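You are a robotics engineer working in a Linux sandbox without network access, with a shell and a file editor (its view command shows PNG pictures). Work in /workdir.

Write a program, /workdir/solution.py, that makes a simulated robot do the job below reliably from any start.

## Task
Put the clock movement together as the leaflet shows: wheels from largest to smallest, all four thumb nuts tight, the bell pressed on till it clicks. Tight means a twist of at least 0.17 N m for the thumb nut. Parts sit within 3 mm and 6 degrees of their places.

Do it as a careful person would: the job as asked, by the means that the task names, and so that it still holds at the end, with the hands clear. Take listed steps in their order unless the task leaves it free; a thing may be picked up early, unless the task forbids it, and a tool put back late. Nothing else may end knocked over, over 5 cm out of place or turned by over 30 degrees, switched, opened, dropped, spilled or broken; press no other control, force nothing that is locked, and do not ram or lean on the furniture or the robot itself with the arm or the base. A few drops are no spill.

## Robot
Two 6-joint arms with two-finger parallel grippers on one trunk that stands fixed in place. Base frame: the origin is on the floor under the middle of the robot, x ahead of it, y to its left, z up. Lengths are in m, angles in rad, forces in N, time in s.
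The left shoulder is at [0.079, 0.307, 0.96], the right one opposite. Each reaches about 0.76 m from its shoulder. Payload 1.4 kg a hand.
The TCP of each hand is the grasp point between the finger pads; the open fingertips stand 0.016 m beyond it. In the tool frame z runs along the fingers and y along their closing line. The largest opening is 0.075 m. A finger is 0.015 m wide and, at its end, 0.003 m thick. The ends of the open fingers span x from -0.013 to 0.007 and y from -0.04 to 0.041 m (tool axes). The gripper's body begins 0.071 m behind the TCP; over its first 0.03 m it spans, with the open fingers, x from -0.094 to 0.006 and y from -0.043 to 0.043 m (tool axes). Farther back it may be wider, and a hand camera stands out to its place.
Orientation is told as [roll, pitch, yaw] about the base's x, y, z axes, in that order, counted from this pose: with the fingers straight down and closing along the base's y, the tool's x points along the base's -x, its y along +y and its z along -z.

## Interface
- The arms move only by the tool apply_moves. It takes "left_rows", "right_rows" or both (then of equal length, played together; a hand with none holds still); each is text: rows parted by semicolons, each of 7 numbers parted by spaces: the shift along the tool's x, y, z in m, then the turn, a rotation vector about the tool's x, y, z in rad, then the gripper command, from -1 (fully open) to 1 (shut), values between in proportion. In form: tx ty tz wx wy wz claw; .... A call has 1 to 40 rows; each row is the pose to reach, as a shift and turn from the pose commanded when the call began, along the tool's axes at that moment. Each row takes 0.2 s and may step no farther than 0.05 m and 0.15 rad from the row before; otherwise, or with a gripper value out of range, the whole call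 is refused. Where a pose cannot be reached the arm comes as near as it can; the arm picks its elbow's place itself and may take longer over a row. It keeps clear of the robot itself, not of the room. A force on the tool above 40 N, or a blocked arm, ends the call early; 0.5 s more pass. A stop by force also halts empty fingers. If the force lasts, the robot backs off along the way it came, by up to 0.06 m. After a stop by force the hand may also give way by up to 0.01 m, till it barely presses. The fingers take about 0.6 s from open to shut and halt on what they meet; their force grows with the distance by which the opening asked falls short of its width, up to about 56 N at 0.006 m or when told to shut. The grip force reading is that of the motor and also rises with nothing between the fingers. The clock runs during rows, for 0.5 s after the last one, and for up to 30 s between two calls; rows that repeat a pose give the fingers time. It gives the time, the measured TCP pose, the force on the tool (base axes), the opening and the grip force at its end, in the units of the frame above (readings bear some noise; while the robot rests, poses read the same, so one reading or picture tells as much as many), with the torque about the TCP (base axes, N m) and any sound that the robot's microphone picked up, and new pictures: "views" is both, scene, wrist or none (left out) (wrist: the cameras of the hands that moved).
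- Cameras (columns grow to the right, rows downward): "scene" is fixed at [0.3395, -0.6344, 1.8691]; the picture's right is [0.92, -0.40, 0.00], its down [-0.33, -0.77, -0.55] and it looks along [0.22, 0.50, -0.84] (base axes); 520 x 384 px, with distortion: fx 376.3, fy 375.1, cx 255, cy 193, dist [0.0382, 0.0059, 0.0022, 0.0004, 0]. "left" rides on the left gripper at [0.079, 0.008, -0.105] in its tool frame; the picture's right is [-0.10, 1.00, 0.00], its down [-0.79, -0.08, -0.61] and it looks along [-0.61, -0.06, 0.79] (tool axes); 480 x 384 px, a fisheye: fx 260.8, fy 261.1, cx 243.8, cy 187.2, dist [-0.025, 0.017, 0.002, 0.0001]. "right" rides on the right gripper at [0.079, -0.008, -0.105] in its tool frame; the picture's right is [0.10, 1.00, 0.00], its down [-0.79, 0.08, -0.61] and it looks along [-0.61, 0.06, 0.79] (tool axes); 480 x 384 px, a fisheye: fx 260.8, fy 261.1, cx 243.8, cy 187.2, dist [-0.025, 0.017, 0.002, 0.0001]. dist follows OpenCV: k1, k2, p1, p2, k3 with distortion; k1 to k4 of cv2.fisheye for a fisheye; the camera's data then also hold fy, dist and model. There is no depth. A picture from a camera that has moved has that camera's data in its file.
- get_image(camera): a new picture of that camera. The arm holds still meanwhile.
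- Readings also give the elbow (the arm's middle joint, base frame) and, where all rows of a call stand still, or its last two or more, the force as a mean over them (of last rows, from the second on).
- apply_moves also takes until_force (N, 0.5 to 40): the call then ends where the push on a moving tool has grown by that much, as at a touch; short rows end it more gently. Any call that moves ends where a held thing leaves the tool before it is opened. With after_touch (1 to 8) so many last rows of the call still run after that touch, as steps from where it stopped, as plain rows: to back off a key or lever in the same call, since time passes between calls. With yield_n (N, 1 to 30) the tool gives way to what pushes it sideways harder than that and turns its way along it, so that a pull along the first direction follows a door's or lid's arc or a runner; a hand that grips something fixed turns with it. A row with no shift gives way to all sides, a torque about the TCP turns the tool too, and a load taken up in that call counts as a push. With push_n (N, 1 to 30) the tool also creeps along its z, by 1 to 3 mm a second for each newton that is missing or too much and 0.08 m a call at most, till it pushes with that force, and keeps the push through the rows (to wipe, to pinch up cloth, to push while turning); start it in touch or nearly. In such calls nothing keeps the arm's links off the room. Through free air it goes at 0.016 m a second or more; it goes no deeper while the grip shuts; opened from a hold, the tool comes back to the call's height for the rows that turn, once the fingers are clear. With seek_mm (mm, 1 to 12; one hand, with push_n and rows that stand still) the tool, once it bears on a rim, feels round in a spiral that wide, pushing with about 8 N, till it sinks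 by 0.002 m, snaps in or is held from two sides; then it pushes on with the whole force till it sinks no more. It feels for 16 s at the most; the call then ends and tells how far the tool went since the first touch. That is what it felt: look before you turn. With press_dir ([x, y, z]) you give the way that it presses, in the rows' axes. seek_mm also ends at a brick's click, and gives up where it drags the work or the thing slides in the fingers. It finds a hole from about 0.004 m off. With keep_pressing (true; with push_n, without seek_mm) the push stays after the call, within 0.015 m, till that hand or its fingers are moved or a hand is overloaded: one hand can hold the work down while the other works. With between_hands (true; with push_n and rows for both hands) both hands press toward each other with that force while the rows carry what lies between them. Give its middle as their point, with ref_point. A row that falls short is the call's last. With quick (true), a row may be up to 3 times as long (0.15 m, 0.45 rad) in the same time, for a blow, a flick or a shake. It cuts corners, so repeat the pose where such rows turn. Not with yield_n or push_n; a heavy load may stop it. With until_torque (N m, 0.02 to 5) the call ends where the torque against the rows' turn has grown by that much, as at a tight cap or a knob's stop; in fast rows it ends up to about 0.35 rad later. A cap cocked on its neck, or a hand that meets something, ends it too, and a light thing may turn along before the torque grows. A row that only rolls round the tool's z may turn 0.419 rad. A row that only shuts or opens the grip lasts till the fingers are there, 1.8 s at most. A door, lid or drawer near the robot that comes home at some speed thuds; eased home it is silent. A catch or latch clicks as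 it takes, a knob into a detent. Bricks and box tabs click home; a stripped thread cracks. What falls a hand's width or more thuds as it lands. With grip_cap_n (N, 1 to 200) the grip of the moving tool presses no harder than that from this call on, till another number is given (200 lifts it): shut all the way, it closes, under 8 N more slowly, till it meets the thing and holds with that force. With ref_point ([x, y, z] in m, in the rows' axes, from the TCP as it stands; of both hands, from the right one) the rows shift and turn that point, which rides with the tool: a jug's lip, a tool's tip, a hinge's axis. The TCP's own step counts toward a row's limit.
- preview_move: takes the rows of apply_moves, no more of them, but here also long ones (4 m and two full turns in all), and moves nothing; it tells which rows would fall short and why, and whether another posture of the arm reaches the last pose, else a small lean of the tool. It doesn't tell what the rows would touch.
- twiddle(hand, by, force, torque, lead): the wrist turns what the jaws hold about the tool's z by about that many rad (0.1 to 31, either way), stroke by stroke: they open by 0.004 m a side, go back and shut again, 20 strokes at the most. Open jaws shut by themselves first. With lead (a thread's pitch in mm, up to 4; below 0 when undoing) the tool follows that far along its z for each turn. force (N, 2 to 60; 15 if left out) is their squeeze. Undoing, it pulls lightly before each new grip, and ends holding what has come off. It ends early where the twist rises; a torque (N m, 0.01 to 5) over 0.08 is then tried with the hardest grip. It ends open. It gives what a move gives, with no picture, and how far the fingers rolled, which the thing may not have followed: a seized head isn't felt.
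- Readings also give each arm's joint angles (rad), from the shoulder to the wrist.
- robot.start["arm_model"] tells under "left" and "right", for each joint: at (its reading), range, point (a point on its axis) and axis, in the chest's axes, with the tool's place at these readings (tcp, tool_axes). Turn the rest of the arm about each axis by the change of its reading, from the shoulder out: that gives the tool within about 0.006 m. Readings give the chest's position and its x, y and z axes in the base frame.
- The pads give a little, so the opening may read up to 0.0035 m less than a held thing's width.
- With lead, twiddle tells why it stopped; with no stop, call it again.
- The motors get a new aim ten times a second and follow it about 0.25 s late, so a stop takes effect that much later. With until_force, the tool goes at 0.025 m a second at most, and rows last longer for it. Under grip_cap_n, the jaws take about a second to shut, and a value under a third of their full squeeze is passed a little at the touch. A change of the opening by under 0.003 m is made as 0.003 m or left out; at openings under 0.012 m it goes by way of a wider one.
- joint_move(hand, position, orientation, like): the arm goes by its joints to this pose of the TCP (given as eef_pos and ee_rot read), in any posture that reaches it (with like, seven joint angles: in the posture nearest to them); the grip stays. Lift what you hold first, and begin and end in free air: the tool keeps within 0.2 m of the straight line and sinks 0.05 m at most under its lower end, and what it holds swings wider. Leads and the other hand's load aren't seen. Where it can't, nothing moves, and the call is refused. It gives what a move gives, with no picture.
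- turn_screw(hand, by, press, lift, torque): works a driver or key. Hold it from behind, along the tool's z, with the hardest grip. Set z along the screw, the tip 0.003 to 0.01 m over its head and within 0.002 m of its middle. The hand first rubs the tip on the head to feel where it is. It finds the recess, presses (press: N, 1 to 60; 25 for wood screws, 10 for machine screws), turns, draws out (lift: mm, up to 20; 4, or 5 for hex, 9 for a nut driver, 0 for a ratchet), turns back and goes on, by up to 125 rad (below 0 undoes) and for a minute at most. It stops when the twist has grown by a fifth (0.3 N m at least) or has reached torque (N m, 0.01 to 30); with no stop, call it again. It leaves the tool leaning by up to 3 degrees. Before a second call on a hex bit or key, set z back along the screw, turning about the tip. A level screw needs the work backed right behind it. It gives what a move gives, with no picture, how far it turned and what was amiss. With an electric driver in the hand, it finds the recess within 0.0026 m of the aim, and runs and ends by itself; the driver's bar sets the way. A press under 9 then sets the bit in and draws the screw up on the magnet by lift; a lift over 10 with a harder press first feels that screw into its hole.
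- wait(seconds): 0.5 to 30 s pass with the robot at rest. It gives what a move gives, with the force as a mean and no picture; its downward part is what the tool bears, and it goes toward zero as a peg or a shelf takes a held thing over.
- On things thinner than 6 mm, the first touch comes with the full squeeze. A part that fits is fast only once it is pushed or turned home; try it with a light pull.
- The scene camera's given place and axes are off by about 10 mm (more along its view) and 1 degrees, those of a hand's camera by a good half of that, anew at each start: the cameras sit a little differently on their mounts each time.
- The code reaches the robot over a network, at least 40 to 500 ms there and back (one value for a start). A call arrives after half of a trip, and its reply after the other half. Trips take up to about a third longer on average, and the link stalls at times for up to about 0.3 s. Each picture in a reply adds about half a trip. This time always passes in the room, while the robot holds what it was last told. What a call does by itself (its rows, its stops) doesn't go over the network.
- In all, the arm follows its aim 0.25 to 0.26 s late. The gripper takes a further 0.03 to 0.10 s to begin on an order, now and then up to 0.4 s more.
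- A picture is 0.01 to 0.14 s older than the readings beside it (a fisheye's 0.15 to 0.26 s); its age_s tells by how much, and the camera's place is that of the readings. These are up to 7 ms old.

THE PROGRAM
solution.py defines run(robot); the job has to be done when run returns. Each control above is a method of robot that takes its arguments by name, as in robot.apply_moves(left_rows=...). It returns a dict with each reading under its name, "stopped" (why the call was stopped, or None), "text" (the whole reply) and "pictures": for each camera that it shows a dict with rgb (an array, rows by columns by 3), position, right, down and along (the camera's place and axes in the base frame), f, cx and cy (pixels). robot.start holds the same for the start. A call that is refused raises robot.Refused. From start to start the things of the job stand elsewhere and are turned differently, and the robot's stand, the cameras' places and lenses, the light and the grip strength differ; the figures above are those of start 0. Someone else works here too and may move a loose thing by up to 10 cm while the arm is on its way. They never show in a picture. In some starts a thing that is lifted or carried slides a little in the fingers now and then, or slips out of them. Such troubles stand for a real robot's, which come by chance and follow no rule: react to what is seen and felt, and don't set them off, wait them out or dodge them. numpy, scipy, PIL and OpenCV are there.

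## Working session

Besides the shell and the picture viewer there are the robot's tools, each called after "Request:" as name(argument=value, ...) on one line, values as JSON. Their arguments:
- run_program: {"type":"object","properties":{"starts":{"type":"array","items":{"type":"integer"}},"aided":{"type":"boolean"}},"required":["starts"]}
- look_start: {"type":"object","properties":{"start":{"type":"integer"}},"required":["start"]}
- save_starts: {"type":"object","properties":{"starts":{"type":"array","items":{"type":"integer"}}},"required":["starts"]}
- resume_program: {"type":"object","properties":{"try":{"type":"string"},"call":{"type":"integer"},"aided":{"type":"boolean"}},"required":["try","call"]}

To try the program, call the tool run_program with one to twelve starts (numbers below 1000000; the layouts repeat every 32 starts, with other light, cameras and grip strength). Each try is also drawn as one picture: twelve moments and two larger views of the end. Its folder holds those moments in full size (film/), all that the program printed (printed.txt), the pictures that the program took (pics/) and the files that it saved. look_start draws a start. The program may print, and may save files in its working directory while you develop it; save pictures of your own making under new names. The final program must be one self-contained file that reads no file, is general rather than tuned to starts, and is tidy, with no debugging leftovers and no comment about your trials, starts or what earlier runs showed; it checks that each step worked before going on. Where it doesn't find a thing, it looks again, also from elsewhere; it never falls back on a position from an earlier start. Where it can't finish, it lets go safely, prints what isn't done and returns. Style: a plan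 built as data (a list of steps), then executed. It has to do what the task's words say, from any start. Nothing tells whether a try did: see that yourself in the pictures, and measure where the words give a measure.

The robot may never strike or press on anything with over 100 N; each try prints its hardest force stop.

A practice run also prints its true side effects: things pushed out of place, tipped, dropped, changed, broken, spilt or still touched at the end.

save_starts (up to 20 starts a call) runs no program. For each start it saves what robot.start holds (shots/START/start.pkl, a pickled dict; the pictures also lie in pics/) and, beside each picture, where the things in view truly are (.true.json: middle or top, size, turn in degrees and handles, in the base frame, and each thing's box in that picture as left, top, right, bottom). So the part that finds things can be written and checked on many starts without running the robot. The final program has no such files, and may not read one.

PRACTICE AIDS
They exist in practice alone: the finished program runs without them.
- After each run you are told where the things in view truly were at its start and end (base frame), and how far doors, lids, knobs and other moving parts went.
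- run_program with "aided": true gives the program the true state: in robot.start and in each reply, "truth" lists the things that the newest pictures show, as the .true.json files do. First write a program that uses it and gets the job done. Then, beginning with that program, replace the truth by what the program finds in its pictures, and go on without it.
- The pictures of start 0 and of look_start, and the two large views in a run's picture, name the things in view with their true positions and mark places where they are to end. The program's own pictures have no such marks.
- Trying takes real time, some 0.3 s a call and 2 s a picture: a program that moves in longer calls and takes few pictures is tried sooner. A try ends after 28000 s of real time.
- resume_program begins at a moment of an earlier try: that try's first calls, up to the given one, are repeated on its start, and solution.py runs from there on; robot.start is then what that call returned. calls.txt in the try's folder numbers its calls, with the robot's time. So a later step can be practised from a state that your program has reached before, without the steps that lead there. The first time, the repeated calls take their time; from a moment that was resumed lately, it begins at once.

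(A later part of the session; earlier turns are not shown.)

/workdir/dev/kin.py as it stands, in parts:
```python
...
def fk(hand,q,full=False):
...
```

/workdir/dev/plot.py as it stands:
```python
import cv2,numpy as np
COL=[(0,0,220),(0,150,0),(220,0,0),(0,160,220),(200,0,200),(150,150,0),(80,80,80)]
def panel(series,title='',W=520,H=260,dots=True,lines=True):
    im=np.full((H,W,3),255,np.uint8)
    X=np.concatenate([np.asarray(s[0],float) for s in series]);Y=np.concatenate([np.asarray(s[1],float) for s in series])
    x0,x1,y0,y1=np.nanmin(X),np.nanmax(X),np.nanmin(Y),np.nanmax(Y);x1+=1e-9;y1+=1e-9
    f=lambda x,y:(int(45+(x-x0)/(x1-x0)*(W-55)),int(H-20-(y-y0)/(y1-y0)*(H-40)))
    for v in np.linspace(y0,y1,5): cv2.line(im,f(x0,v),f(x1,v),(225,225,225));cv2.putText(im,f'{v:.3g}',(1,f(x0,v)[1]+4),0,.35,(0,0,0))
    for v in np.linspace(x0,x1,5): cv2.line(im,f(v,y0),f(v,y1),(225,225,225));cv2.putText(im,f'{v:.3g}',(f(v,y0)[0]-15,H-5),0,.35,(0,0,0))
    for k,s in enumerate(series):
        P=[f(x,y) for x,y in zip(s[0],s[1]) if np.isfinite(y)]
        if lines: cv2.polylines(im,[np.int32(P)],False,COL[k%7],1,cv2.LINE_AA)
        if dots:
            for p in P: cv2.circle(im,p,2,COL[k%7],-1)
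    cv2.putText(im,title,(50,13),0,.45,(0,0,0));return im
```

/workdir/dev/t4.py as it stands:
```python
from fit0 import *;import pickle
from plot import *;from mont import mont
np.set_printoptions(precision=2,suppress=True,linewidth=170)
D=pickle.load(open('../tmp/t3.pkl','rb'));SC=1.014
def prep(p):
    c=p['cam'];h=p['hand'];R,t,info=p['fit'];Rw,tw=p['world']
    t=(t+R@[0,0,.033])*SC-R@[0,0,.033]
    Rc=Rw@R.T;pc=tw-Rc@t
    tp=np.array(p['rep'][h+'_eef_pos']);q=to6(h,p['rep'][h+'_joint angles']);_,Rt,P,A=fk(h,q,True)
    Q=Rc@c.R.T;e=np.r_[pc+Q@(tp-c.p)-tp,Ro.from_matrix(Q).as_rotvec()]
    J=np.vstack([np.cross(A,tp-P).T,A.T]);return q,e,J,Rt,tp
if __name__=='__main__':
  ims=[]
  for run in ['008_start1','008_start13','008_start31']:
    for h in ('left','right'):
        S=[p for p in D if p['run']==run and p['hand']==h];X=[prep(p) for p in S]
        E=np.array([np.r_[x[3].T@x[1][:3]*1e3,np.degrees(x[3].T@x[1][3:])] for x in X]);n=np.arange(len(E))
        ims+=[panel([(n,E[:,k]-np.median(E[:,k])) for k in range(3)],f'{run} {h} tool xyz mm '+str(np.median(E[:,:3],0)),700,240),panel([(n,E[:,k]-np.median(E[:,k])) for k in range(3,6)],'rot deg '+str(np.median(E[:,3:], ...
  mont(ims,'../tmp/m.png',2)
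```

View /workdir/tmp/m.png

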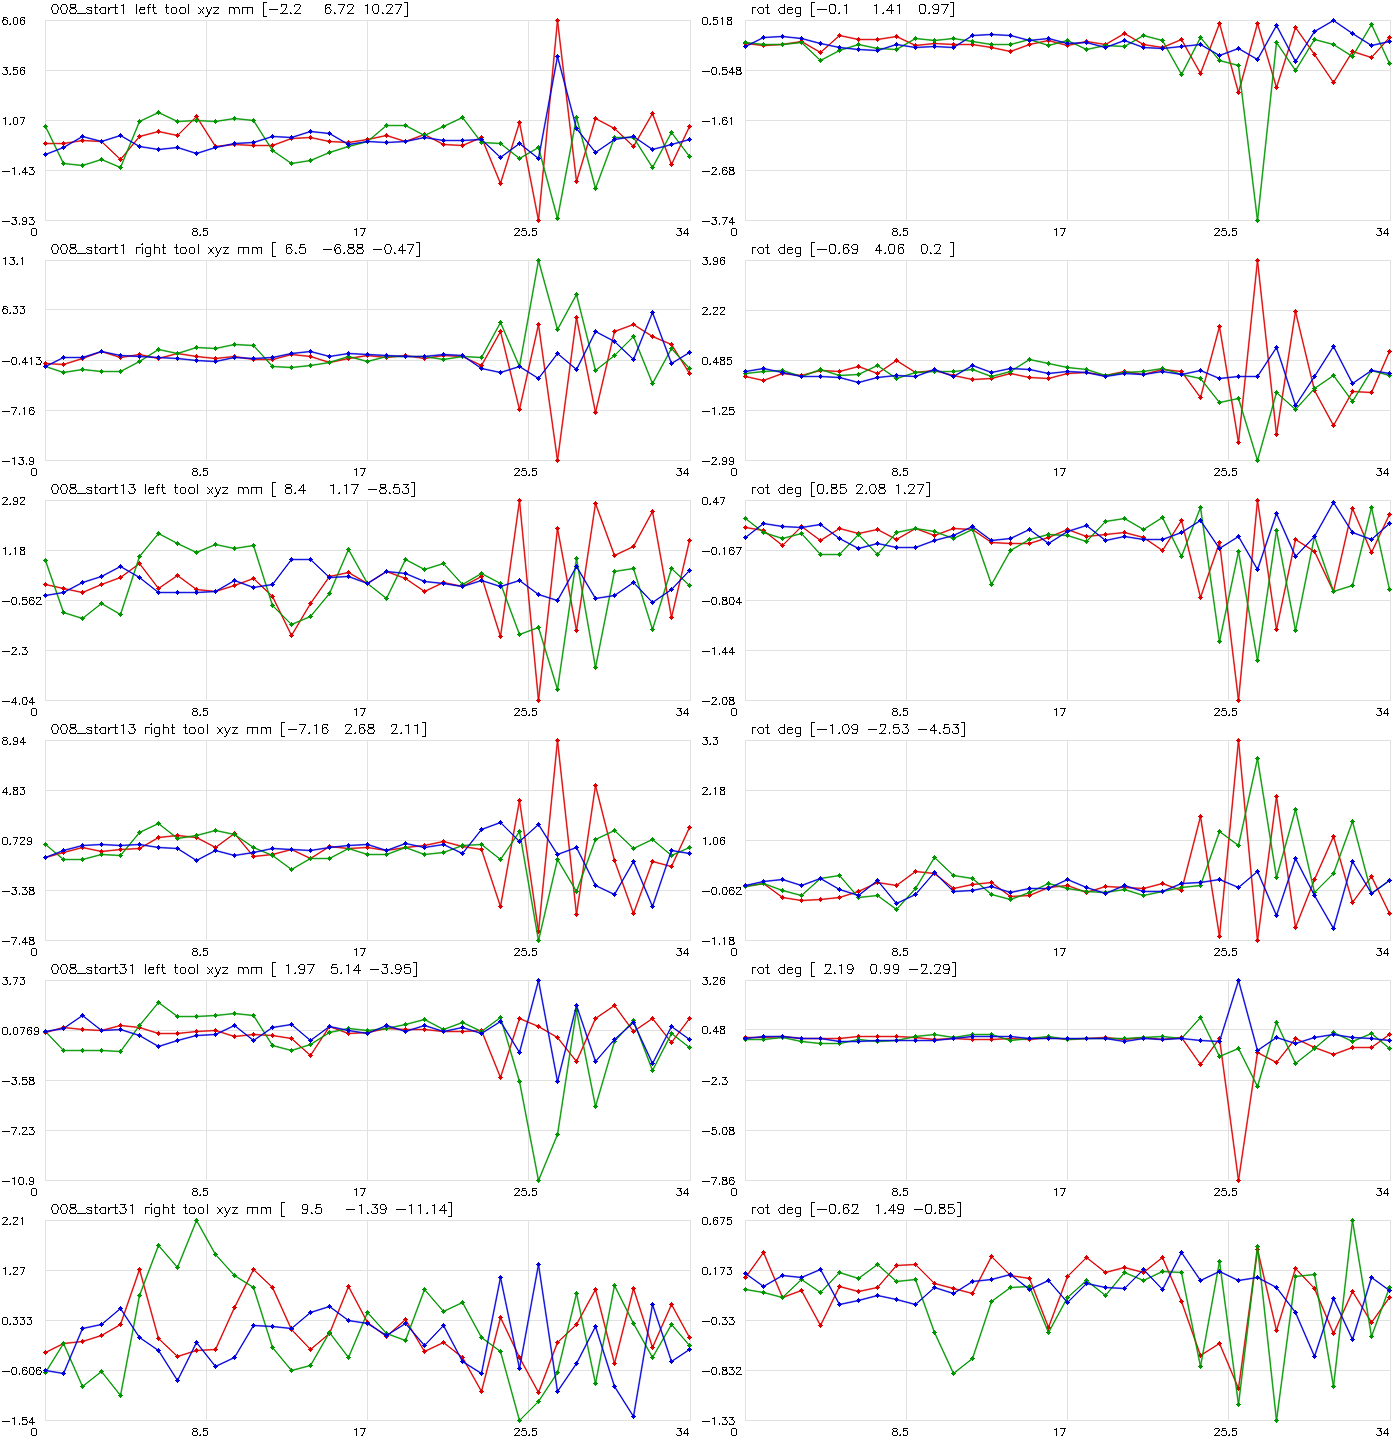

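```bash
cd /workdir/dev; cat > t5.py <<'E'
from t4 import *
def skew(v): return np.array([[0,-v[2],v[1]],[v[2],0,-v[0]],[-v[1],v[0],0]])
def gravity(h,q):
    p,R,P,A=fk(h,q,True)
    M=[(1.47,(P[1]+P[2])/2,1),(.98,(P[2]+P[3])/2,2),(.47,(P[3]+P[4])/2,3),(.4,P[4]+R@[0,0,.02],4),(.7,P[4]+R@[0,0,.08],5)]
    return np.array([sum(m*np.cross(c-P[j],[0,0,-9.8])@A[j] for m,c,k in M if k>=j) for j in range(6)])
rows=[];blocks={}
for p in D:
    if p['q']<85 or p['label']=='sweep': continue
    blocks.setdefault((p['run'],p['hand']),[]).append(p)
import sys
for use_flex in (0,1):
  keys=[k for k in blocks if k[0][:3]=='008' or k[0][:3]=='004'];n=len(keys)*15+8;H=np.zeros((n,n));b=np.zeros(n);AL=[]
  for bi,k in enumerate(keys):
    for p in blocks[k]:
        q,e,J,Rt,tp=prep(p);A=np.zeros((6,n));o=bi*15;c=p['cam'];tw=p['world'][1]
        A[:,o:o+6]=J;A[:3,o+6:o+9]=Rt;A[3:,o+9:o+12]=Rt;A[:3,o+9:o+12]=-skew(tp-c.p)@Rt
        A[0,o+12]=A[1,o+13]=-1;A[:3,o+14]=-np.cross([0,0,1],tp-tw);A[5,o+14]=-1
        A[2,-1]=-1;A[:3,-2]=-(c.p-tw-[0,0,.033])
        if use_flex: A[:,-8:-2]=J*gravity(k[1],q)
        w=1/np.array([.0005]*3+[.003]*3)*(.4 if p['label']=='dith' else 1);H+=(A.T*w*w)@A;b+=(A.T*w*w)@e;AL.append((k,A,e,Rt,p))
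  s=np.r_[np.tile([.03]*6+[.004]*3+[.008]*3+[.0003,.0003,.005],len(keys)),[.01]*6,.02,.003]
  x=np.linalg.solve(H+np.diag(1/s**2),b);print('flex mrad/Nm',x[-8:-2]*1e3,'scale',x[-2],'dz',x[-1]*1e3)
  for bi,k in enumerate(keys):
    r=np.array([(lambda r:np.r_[Rt.T@r[:3]*1e3,np.degrees(Rt.T@r[3:])])(e-A@x) for kk,A,e,Rt,p in AL if kk==k]);o=bi*15
    print(k,'dq',np.degrees(x[o:o+6]),'mount',x[o+6:o+9]*1e3,np.degrees(x[o+9:o+12]),'rms',r.std(0))
E
python3 t5.py
```

```text
flex mrad/Nm [0. 0. 0. 0. 0. 0.] scale -0.014864397817730173 dz 0.10797088330957874
('004_start0', 'right') dq [-1.34  1.3  -0.96  1.32 -2.07 -1.46] mount [ -0.32   3.06 -12.22] [ 0.41  0.34 -0.19] rms [0.73 1.95 0.88 0.43 0.37 0.19]
('008_start1', 'left') dq [ 1.01  0.91 -0.68  1.01  1.19  1.93] mount [-5.13 -0.15 10.35] [-0.98 -0.05  0.11] rms [0.84 0.55 0.89 0.17 0.5  0.11]
('008_start1', 'right') dq [-1.08  1.53 -0.93  2.65  0.65  1.38] mount [-3.72  1.59 -4.46] [-0.9   0.7   0.03] rms [1.02 1.08 1.48 0.39 0.29 0.12]
('008_start13', 'left') dq [ 0.77  0.74 -0.2   0.59  1.01  1.53] mount [  3.45  -3.61 -11.07] [-0.13  0.73  0.21] rms [0.58 0.61 0.44 0.21 0.32 0.11]
('008_start13', 'right') dq [ 0.59 -1.86  2.42 -3.1  -1.25 -4.2 ] mount [-5.55 -1.66  7.71] [ 0.28  0.19 -0.24] rms [0.84 0.75 1.04 0.18 0.23 0.14]
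('008_start31', 'left') dq [ 1.16 -0.16  0.81  0.45  2.01 -1.05] mount [-4.16  1.47 -2.32] [ 0.39 -0.1  -0.13] rms [0.42 0.52 0.4  0.17 0.2  0.09]
('008_start31', 'right') dq [-0.34  0.59 -0.27  0.3  -0.98 -1.59] mount [  5.97  -1.12 -12.16] [-0.21  0.74 -0.07] rms [0.52 0.67 0.48 0.35 0.26 0.18]
flex mrad/Nm [ 0.   -0.62 -1.08  2.35 -5.25 -0.  ] scale -0.01801110363254261 dz -1.24869719961479
('004_start0', 'right') dq [-1.32  1.82 -0.65  1.22 -2.03 -1.39] mount [ -0.4    3.05 -11.01] [ 0.36  0.32 -0.19] rms [0.72 1.92 0.81 0.41 0.36 0.19]
('008_start1', 'left') dq [ 1.01  1.31 -0.26  0.78  1.19  1.93] mount [-5.22 -0.17 11.44] [-0.98 -0.04  0.11] rms [0.81 0.52 0.9  0.16 0.5  0.12]
('008_start1', 'right') dq [-1.08  2.   -0.54  2.46  0.65  1.39] mount [-3.79  1.61 -3.35] [-0.9   0.69  0.03] rms [0.94 1.02 1.37 0.39 0.31 0.12]
('008_start13', 'left') dq [0.77 1.22 0.17 0.42 1.01 1.54] mount [ 3.46 -3.63 -9.91] [-0.13  0.73  0.21] rms [0.57 0.57 0.4  0.21 0.33 0.11]
('008_start13', 'right') dq [ 0.59 -1.4   2.81 -3.28 -1.26 -4.23] mount [-5.61 -1.61  8.82] [ 0.28  0.18 -0.25] rms [0.89 0.77 1.15 0.18 0.24 0.14]
('008_start31', 'left') dq [ 1.16  0.34  1.17  0.26  1.99 -1.04] mount [-3.97  1.39 -1.21] [ 0.41 -0.07 -0.12] rms [0.45 0.52 0.42 0.17 0.21 0.09]
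('008_start31', 'right') dq [-0.34  1.02  0.14  0.09 -0.97 -1.58] mount [  5.88  -1.11 -11.06] [-0.21  0.74 -0.07] rms [0.55 0.65 0.5  0.35 0.25 0.18]
```

```bash
cd /workdir; ls; ls dev tmp runs; cat dev/kin.py; cat dev/explib.py; cat dev/arm0.py
```

```text
dev
pics
runs
shots
solution.py
start0
tmp
dev:
arm0.py
ba0.py
cam.py
crop.py
data.py
e1.py
e2.py
e3.py
e4.py
e5.py
explib.py
fit0.py
kin.py
kin0.py
mk.sh
mont.py
plot.py
t1.py
t2.py
t3.py
t4.py
t5.py

runs:
003_start5
004_start0
005_start0
006_start0
006_start1
007_start1
007_start11
007_start13
007_start8
008_start1
008_start13
008_start31

tmp:
a.png
b.png
c.png
m.png
m1.png
t1.pkl
t2.pkl
t3.pkl
tab.py
import numpy as np, math
from scipy.spatial.transform import Rotation as Ro
DOWN=np.diag([-1.,1.,-1.])
def rx(a): c,s=math.cos(a),math.sin(a); return np.array([[1,0,0],[0,c,-s],[0,s,c]])
def ry(a): c,s=math.cos(a),math.sin(a); return np.array([[c,0,s],[0,1,0],[-s,0,c]])
def rz(a): c,s=math.cos(a),math.sin(a); return np.array([[c,-s,0],[s,c,0],[0,0,1]])
SIDE={'left':1,'right':-1}
LO=np.array([-2.58,-1.536,0.035,-1.536,-1.536,-2.059]);HI=np.array([2.58,2.059,3.054,1.536,1.536,2.059])
def to6(hand,q):
    s=-SIDE[hand]
    return np.array([s*q[0],q[1],q[3],q[4],s*(q[5]-np.pi/2),s*q[6]])
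def fk(hand,q,full=False):
    R=rz(q[0]);o=np.array([0.06,0.3*SIDE[hand],0.96]);p=o+R@[0.02,0,0]
    P=[o,p];A=[R[:,2],R[:,1]]
    R=R@ry(q[1]);p=p+R@[0,0,0.264];P.append(p);A.append(R[:,1])
    R=R@ry(q[2]);p=p+R@[-0.06,0,0.245];P.append(p);A.append(R[:,1])
    R=R@ry(q[3]);p=p+R@[0,0,0.074];P.append(p);A.append(R[:,0])
    R=R@rx(q[4]);P.append(p);A.append(R[:,2])
    R=R@rz(q[5]);p=p+R@[0.044,0,0.1663]
    if full: return p,R,np.array(P),np.array(A)
    return p,R
def ik(hand,p,R):
    w=p-R@[0.044,0,0.1663]-[0.06,0.3*SIDE[hand],0.96]
    q0=math.atan2(w[1],w[0]);M=rz(-q0)@R
    q4=-math.asin(np.clip(M[1,2],-1,1));pitch=math.atan2(M[0,2],M[2,2])%(2*np.pi)
    q5=math.atan2(M[1,0],M[1,1])
    r=math.hypot(w[0],w[1])-0.02-0.074*math.sin(pitch);h=w[2]-0.074*math.cos(pitch)
    d=math.hypot(r,h);L2=math.hypot(0.06,0.245);off=math.atan2(0.06,0.245)
    c=(d*d-0.264**2-L2**2)/(2*0.264*L2)
    e=math.acos(np.clip(c,-1,1))
    q1=math.atan2(r,h)-math.atan2(L2*math.sin(e),0.264+L2*math.cos(e));q2=e+off
    return np.array([q0,q1,q2,pitch-q1-q2,q4,q5]),0.264+L2-d
if __name__=='__main__':
    import pickle
    np.set_printoptions(precision=4,suppress=True,linewidth=150)
    for i in [0,6,12]:
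        s=pickle.load(open(f'../shots/{i}/start.pkl','rb'))
        for h in SIDE:
            q=to6(h,s['arm_model'][h]['at']);p,R=fk(h,q)
            print(q,p,s[h+'_eef_pos'],Ro.from_matrix(R@DOWN).as_euler('xyz'),s[h+'_ee_rot'],ik(h,p,R))
    for z in [0.77,0.80,0.85,0.9]:
      print('z',z)
      for tilt in [-20,-10,0,10,20,30,40]:
        out=[]
        for yaw in [0,30,60,90,110,130]:
            R=rz(np.radians(yaw))@ry(-np.radians(tilt))@DOWN
            best=0
            for r in np.arange(0.2,0.8,0.005):
                q,m=ik('right',np.array([0.06+r,-0.3,z]),R)
                if m>0.005 and (q>LO+.03).all() and (q<HI-.03).all(): best=r
            out.append(round(float(best),3))
        print(tilt,out)
import pickle, time
class Log:
    def __init__(s,robot):
        s.r=robot;s.start=robot.start;s.Refused=robot.Refused;s.log=[('start',{},robot.start)];s.last=robot.start;s.tag=None
    def __getattr__(s,n):
        f=getattr(s.r,n)
        def g(**k):
            out=f(**k);s.log.append((n,dict(k,tag=s.tag),out))
            if 'left_eef_pos' in out: s.last=out
            return out
        return g
    def save(s): pickle.dump(s.log,open('log.pkl','wb'))
def pose(rep,h):
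    return np.array(rep[h+'_eef_pos']),Ro.from_euler('xyz',rep[h+'_ee_rot']).as_matrix()@DOWN
def ori(yaw,tilt): return rz(np.radians(yaw))@ry(-np.radians(tilt))@DOWN
def rows_to(p0,R0,p,R,g,step=0.03,rstep=0.12,hold=0):
    d=R0.T@(np.array(p)-p0);w=Ro.from_matrix(R0.T@R).as_rotvec()
    n=int(max(1,np.ceil(np.linalg.norm(d)/step),np.ceil(np.linalg.norm(w)/rstep)))
    fs=[(i+1)/n for i in range(n)]+[1]*hold
    return ';'.join(' '.join(f'{v:.5f}' for v in [*(d*f),*(w*f),g]) for f in fs)
def go(r,h,p,R,g=-1,views='wrist',step=0.03,hold=1,**k):
    p0,R0=pose(r.last,h)
    out=r.apply_moves(**{h+'_rows':rows_to(p0,R0,p,R,g,step=step,hold=hold)},views=views,**k)
    p1,R1=pose(out,h)
    print(h,'t',out['time'],'err mm',np.round((p1-p)*1000,1),'deg',np.round(np.degrees(Ro.from_matrix(R1@R.T).as_rotvec()),2),'F',out[h+'_contact_force'],out['stopped'])
    return out
def rel(r,h,d=(0,0,0),w=(0,0,0),g=-1,**k):
    p0,R0=pose(r.last,h)
    return go(r,h,p0+d,Ro.from_rotvec(w).as_matrix()@R0,g,**k)
def thing(rep,name): return [t for t in rep['truth'] if t['name']==name]
def feasible(h,p,R,margin=0.004):
    q,m=ik(h,np.asarray(p),R);return m>margin and (q>LO+.04).all() and (q<HI-.04).all()
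def radial(h,p): return np.degrees(np.arctan2(p[1]-0.3*SIDE[h],p[0]-0.06))
def need_tilt(h,p,dyaw=0,lo=0,hi=45):
    for t in np.arange(lo,hi+1,1.):
        if feasible(h,p,ori(radial(h,p)+dyaw,t)): return t
class Arm:
    def __init__(s,r,h): s.r=r;s.h=h;s.p,s.R=pose(r.start,h);s.g=-1
    def meas(s): return pose(s.r.last,s.h)
    def play(s,poses,views='none',**k):
        while True:
            part,poses=poses[:40],poses[40:]
            rows=';'.join(' '.join(f'{v:.6f}' for v in [*(s.R.T@(x[0]-s.p)),*Ro.from_matrix(s.R.T@x[1]).as_rotvec(),x[2] if len(x)>2 else s.g]) for x in part)
            s.r.tag=(s.r.label,s.h,part[-1])
            o=s.r.apply_moves(**{s.h+'_rows':rows},views='none' if poses else views,**k);s.p,s.R=part[-1][:2]
            if len(part[-1])>2: s.g=part[-1][2]
            if not poses or o['stopped']: return o
    def jpath(s,p,R,a=None,step=0.035):
        a=a or (s.p,s.R);q0=ik(s.h,*a)[0];q1=ik(s.h,np.asarray(p),R)[0];n=1
        while True:
            P=[a]+[fk(s.h,q0+(q1-q0)*(i+1)/n) for i in range(n)]
            if all(np.linalg.norm(x[0]-y[0])<step and Ro.from_matrix(x[1].T@y[1]).magnitude()<0.13 for x,y in zip(P,P[1:])): return P[1:]
            n+=1
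    def line(s,p,R=None,a=None,step=0.02):
        a=a or (s.p,s.R);R=a[1] if R is None else R;w=Ro.from_matrix(R@a[1].T).as_rotvec();d=np.asarray(p)-a[0]
        n=int(max(1,np.ceil(np.linalg.norm(d)/step),np.ceil(np.linalg.norm(w)/.12)))
        return [(a[0]+d*(i+1)/n,Ro.from_rotvec(w*(i+1)/n).as_matrix()@a[1]) for i in range(n)]
    def dither(s,p,R,n=8,amp=.022):
        q=ik(s.h,np.asarray(p),R)[0];A=np.array([.5,1,-1,1,1,1])*amp
        return [fk(s.h,q+A*(1-k/n)*(-1)**k) for k in range(n)]+[(np.asarray(p),R)]
    def via(s,p,R,z=0.92):
        path=[];a=(s.p,s.R)
        def high(p,R):
            P=np.array([p[0],p[1],max(z,p[2])]);d=P-[0.06,0.3*SIDE[s.h],P[2]];d/=np.linalg.norm(d)
            for _ in range(60):
                if feasible(s.h,P,R): break
                P=P-d*0.003
            return P
        for P,Q in ((high(*a),a[1]),(high(p,R),R),(np.asarray(p),R)):
            path+=s.jpath(P,Q,a);a=path[-1]
        return path
```

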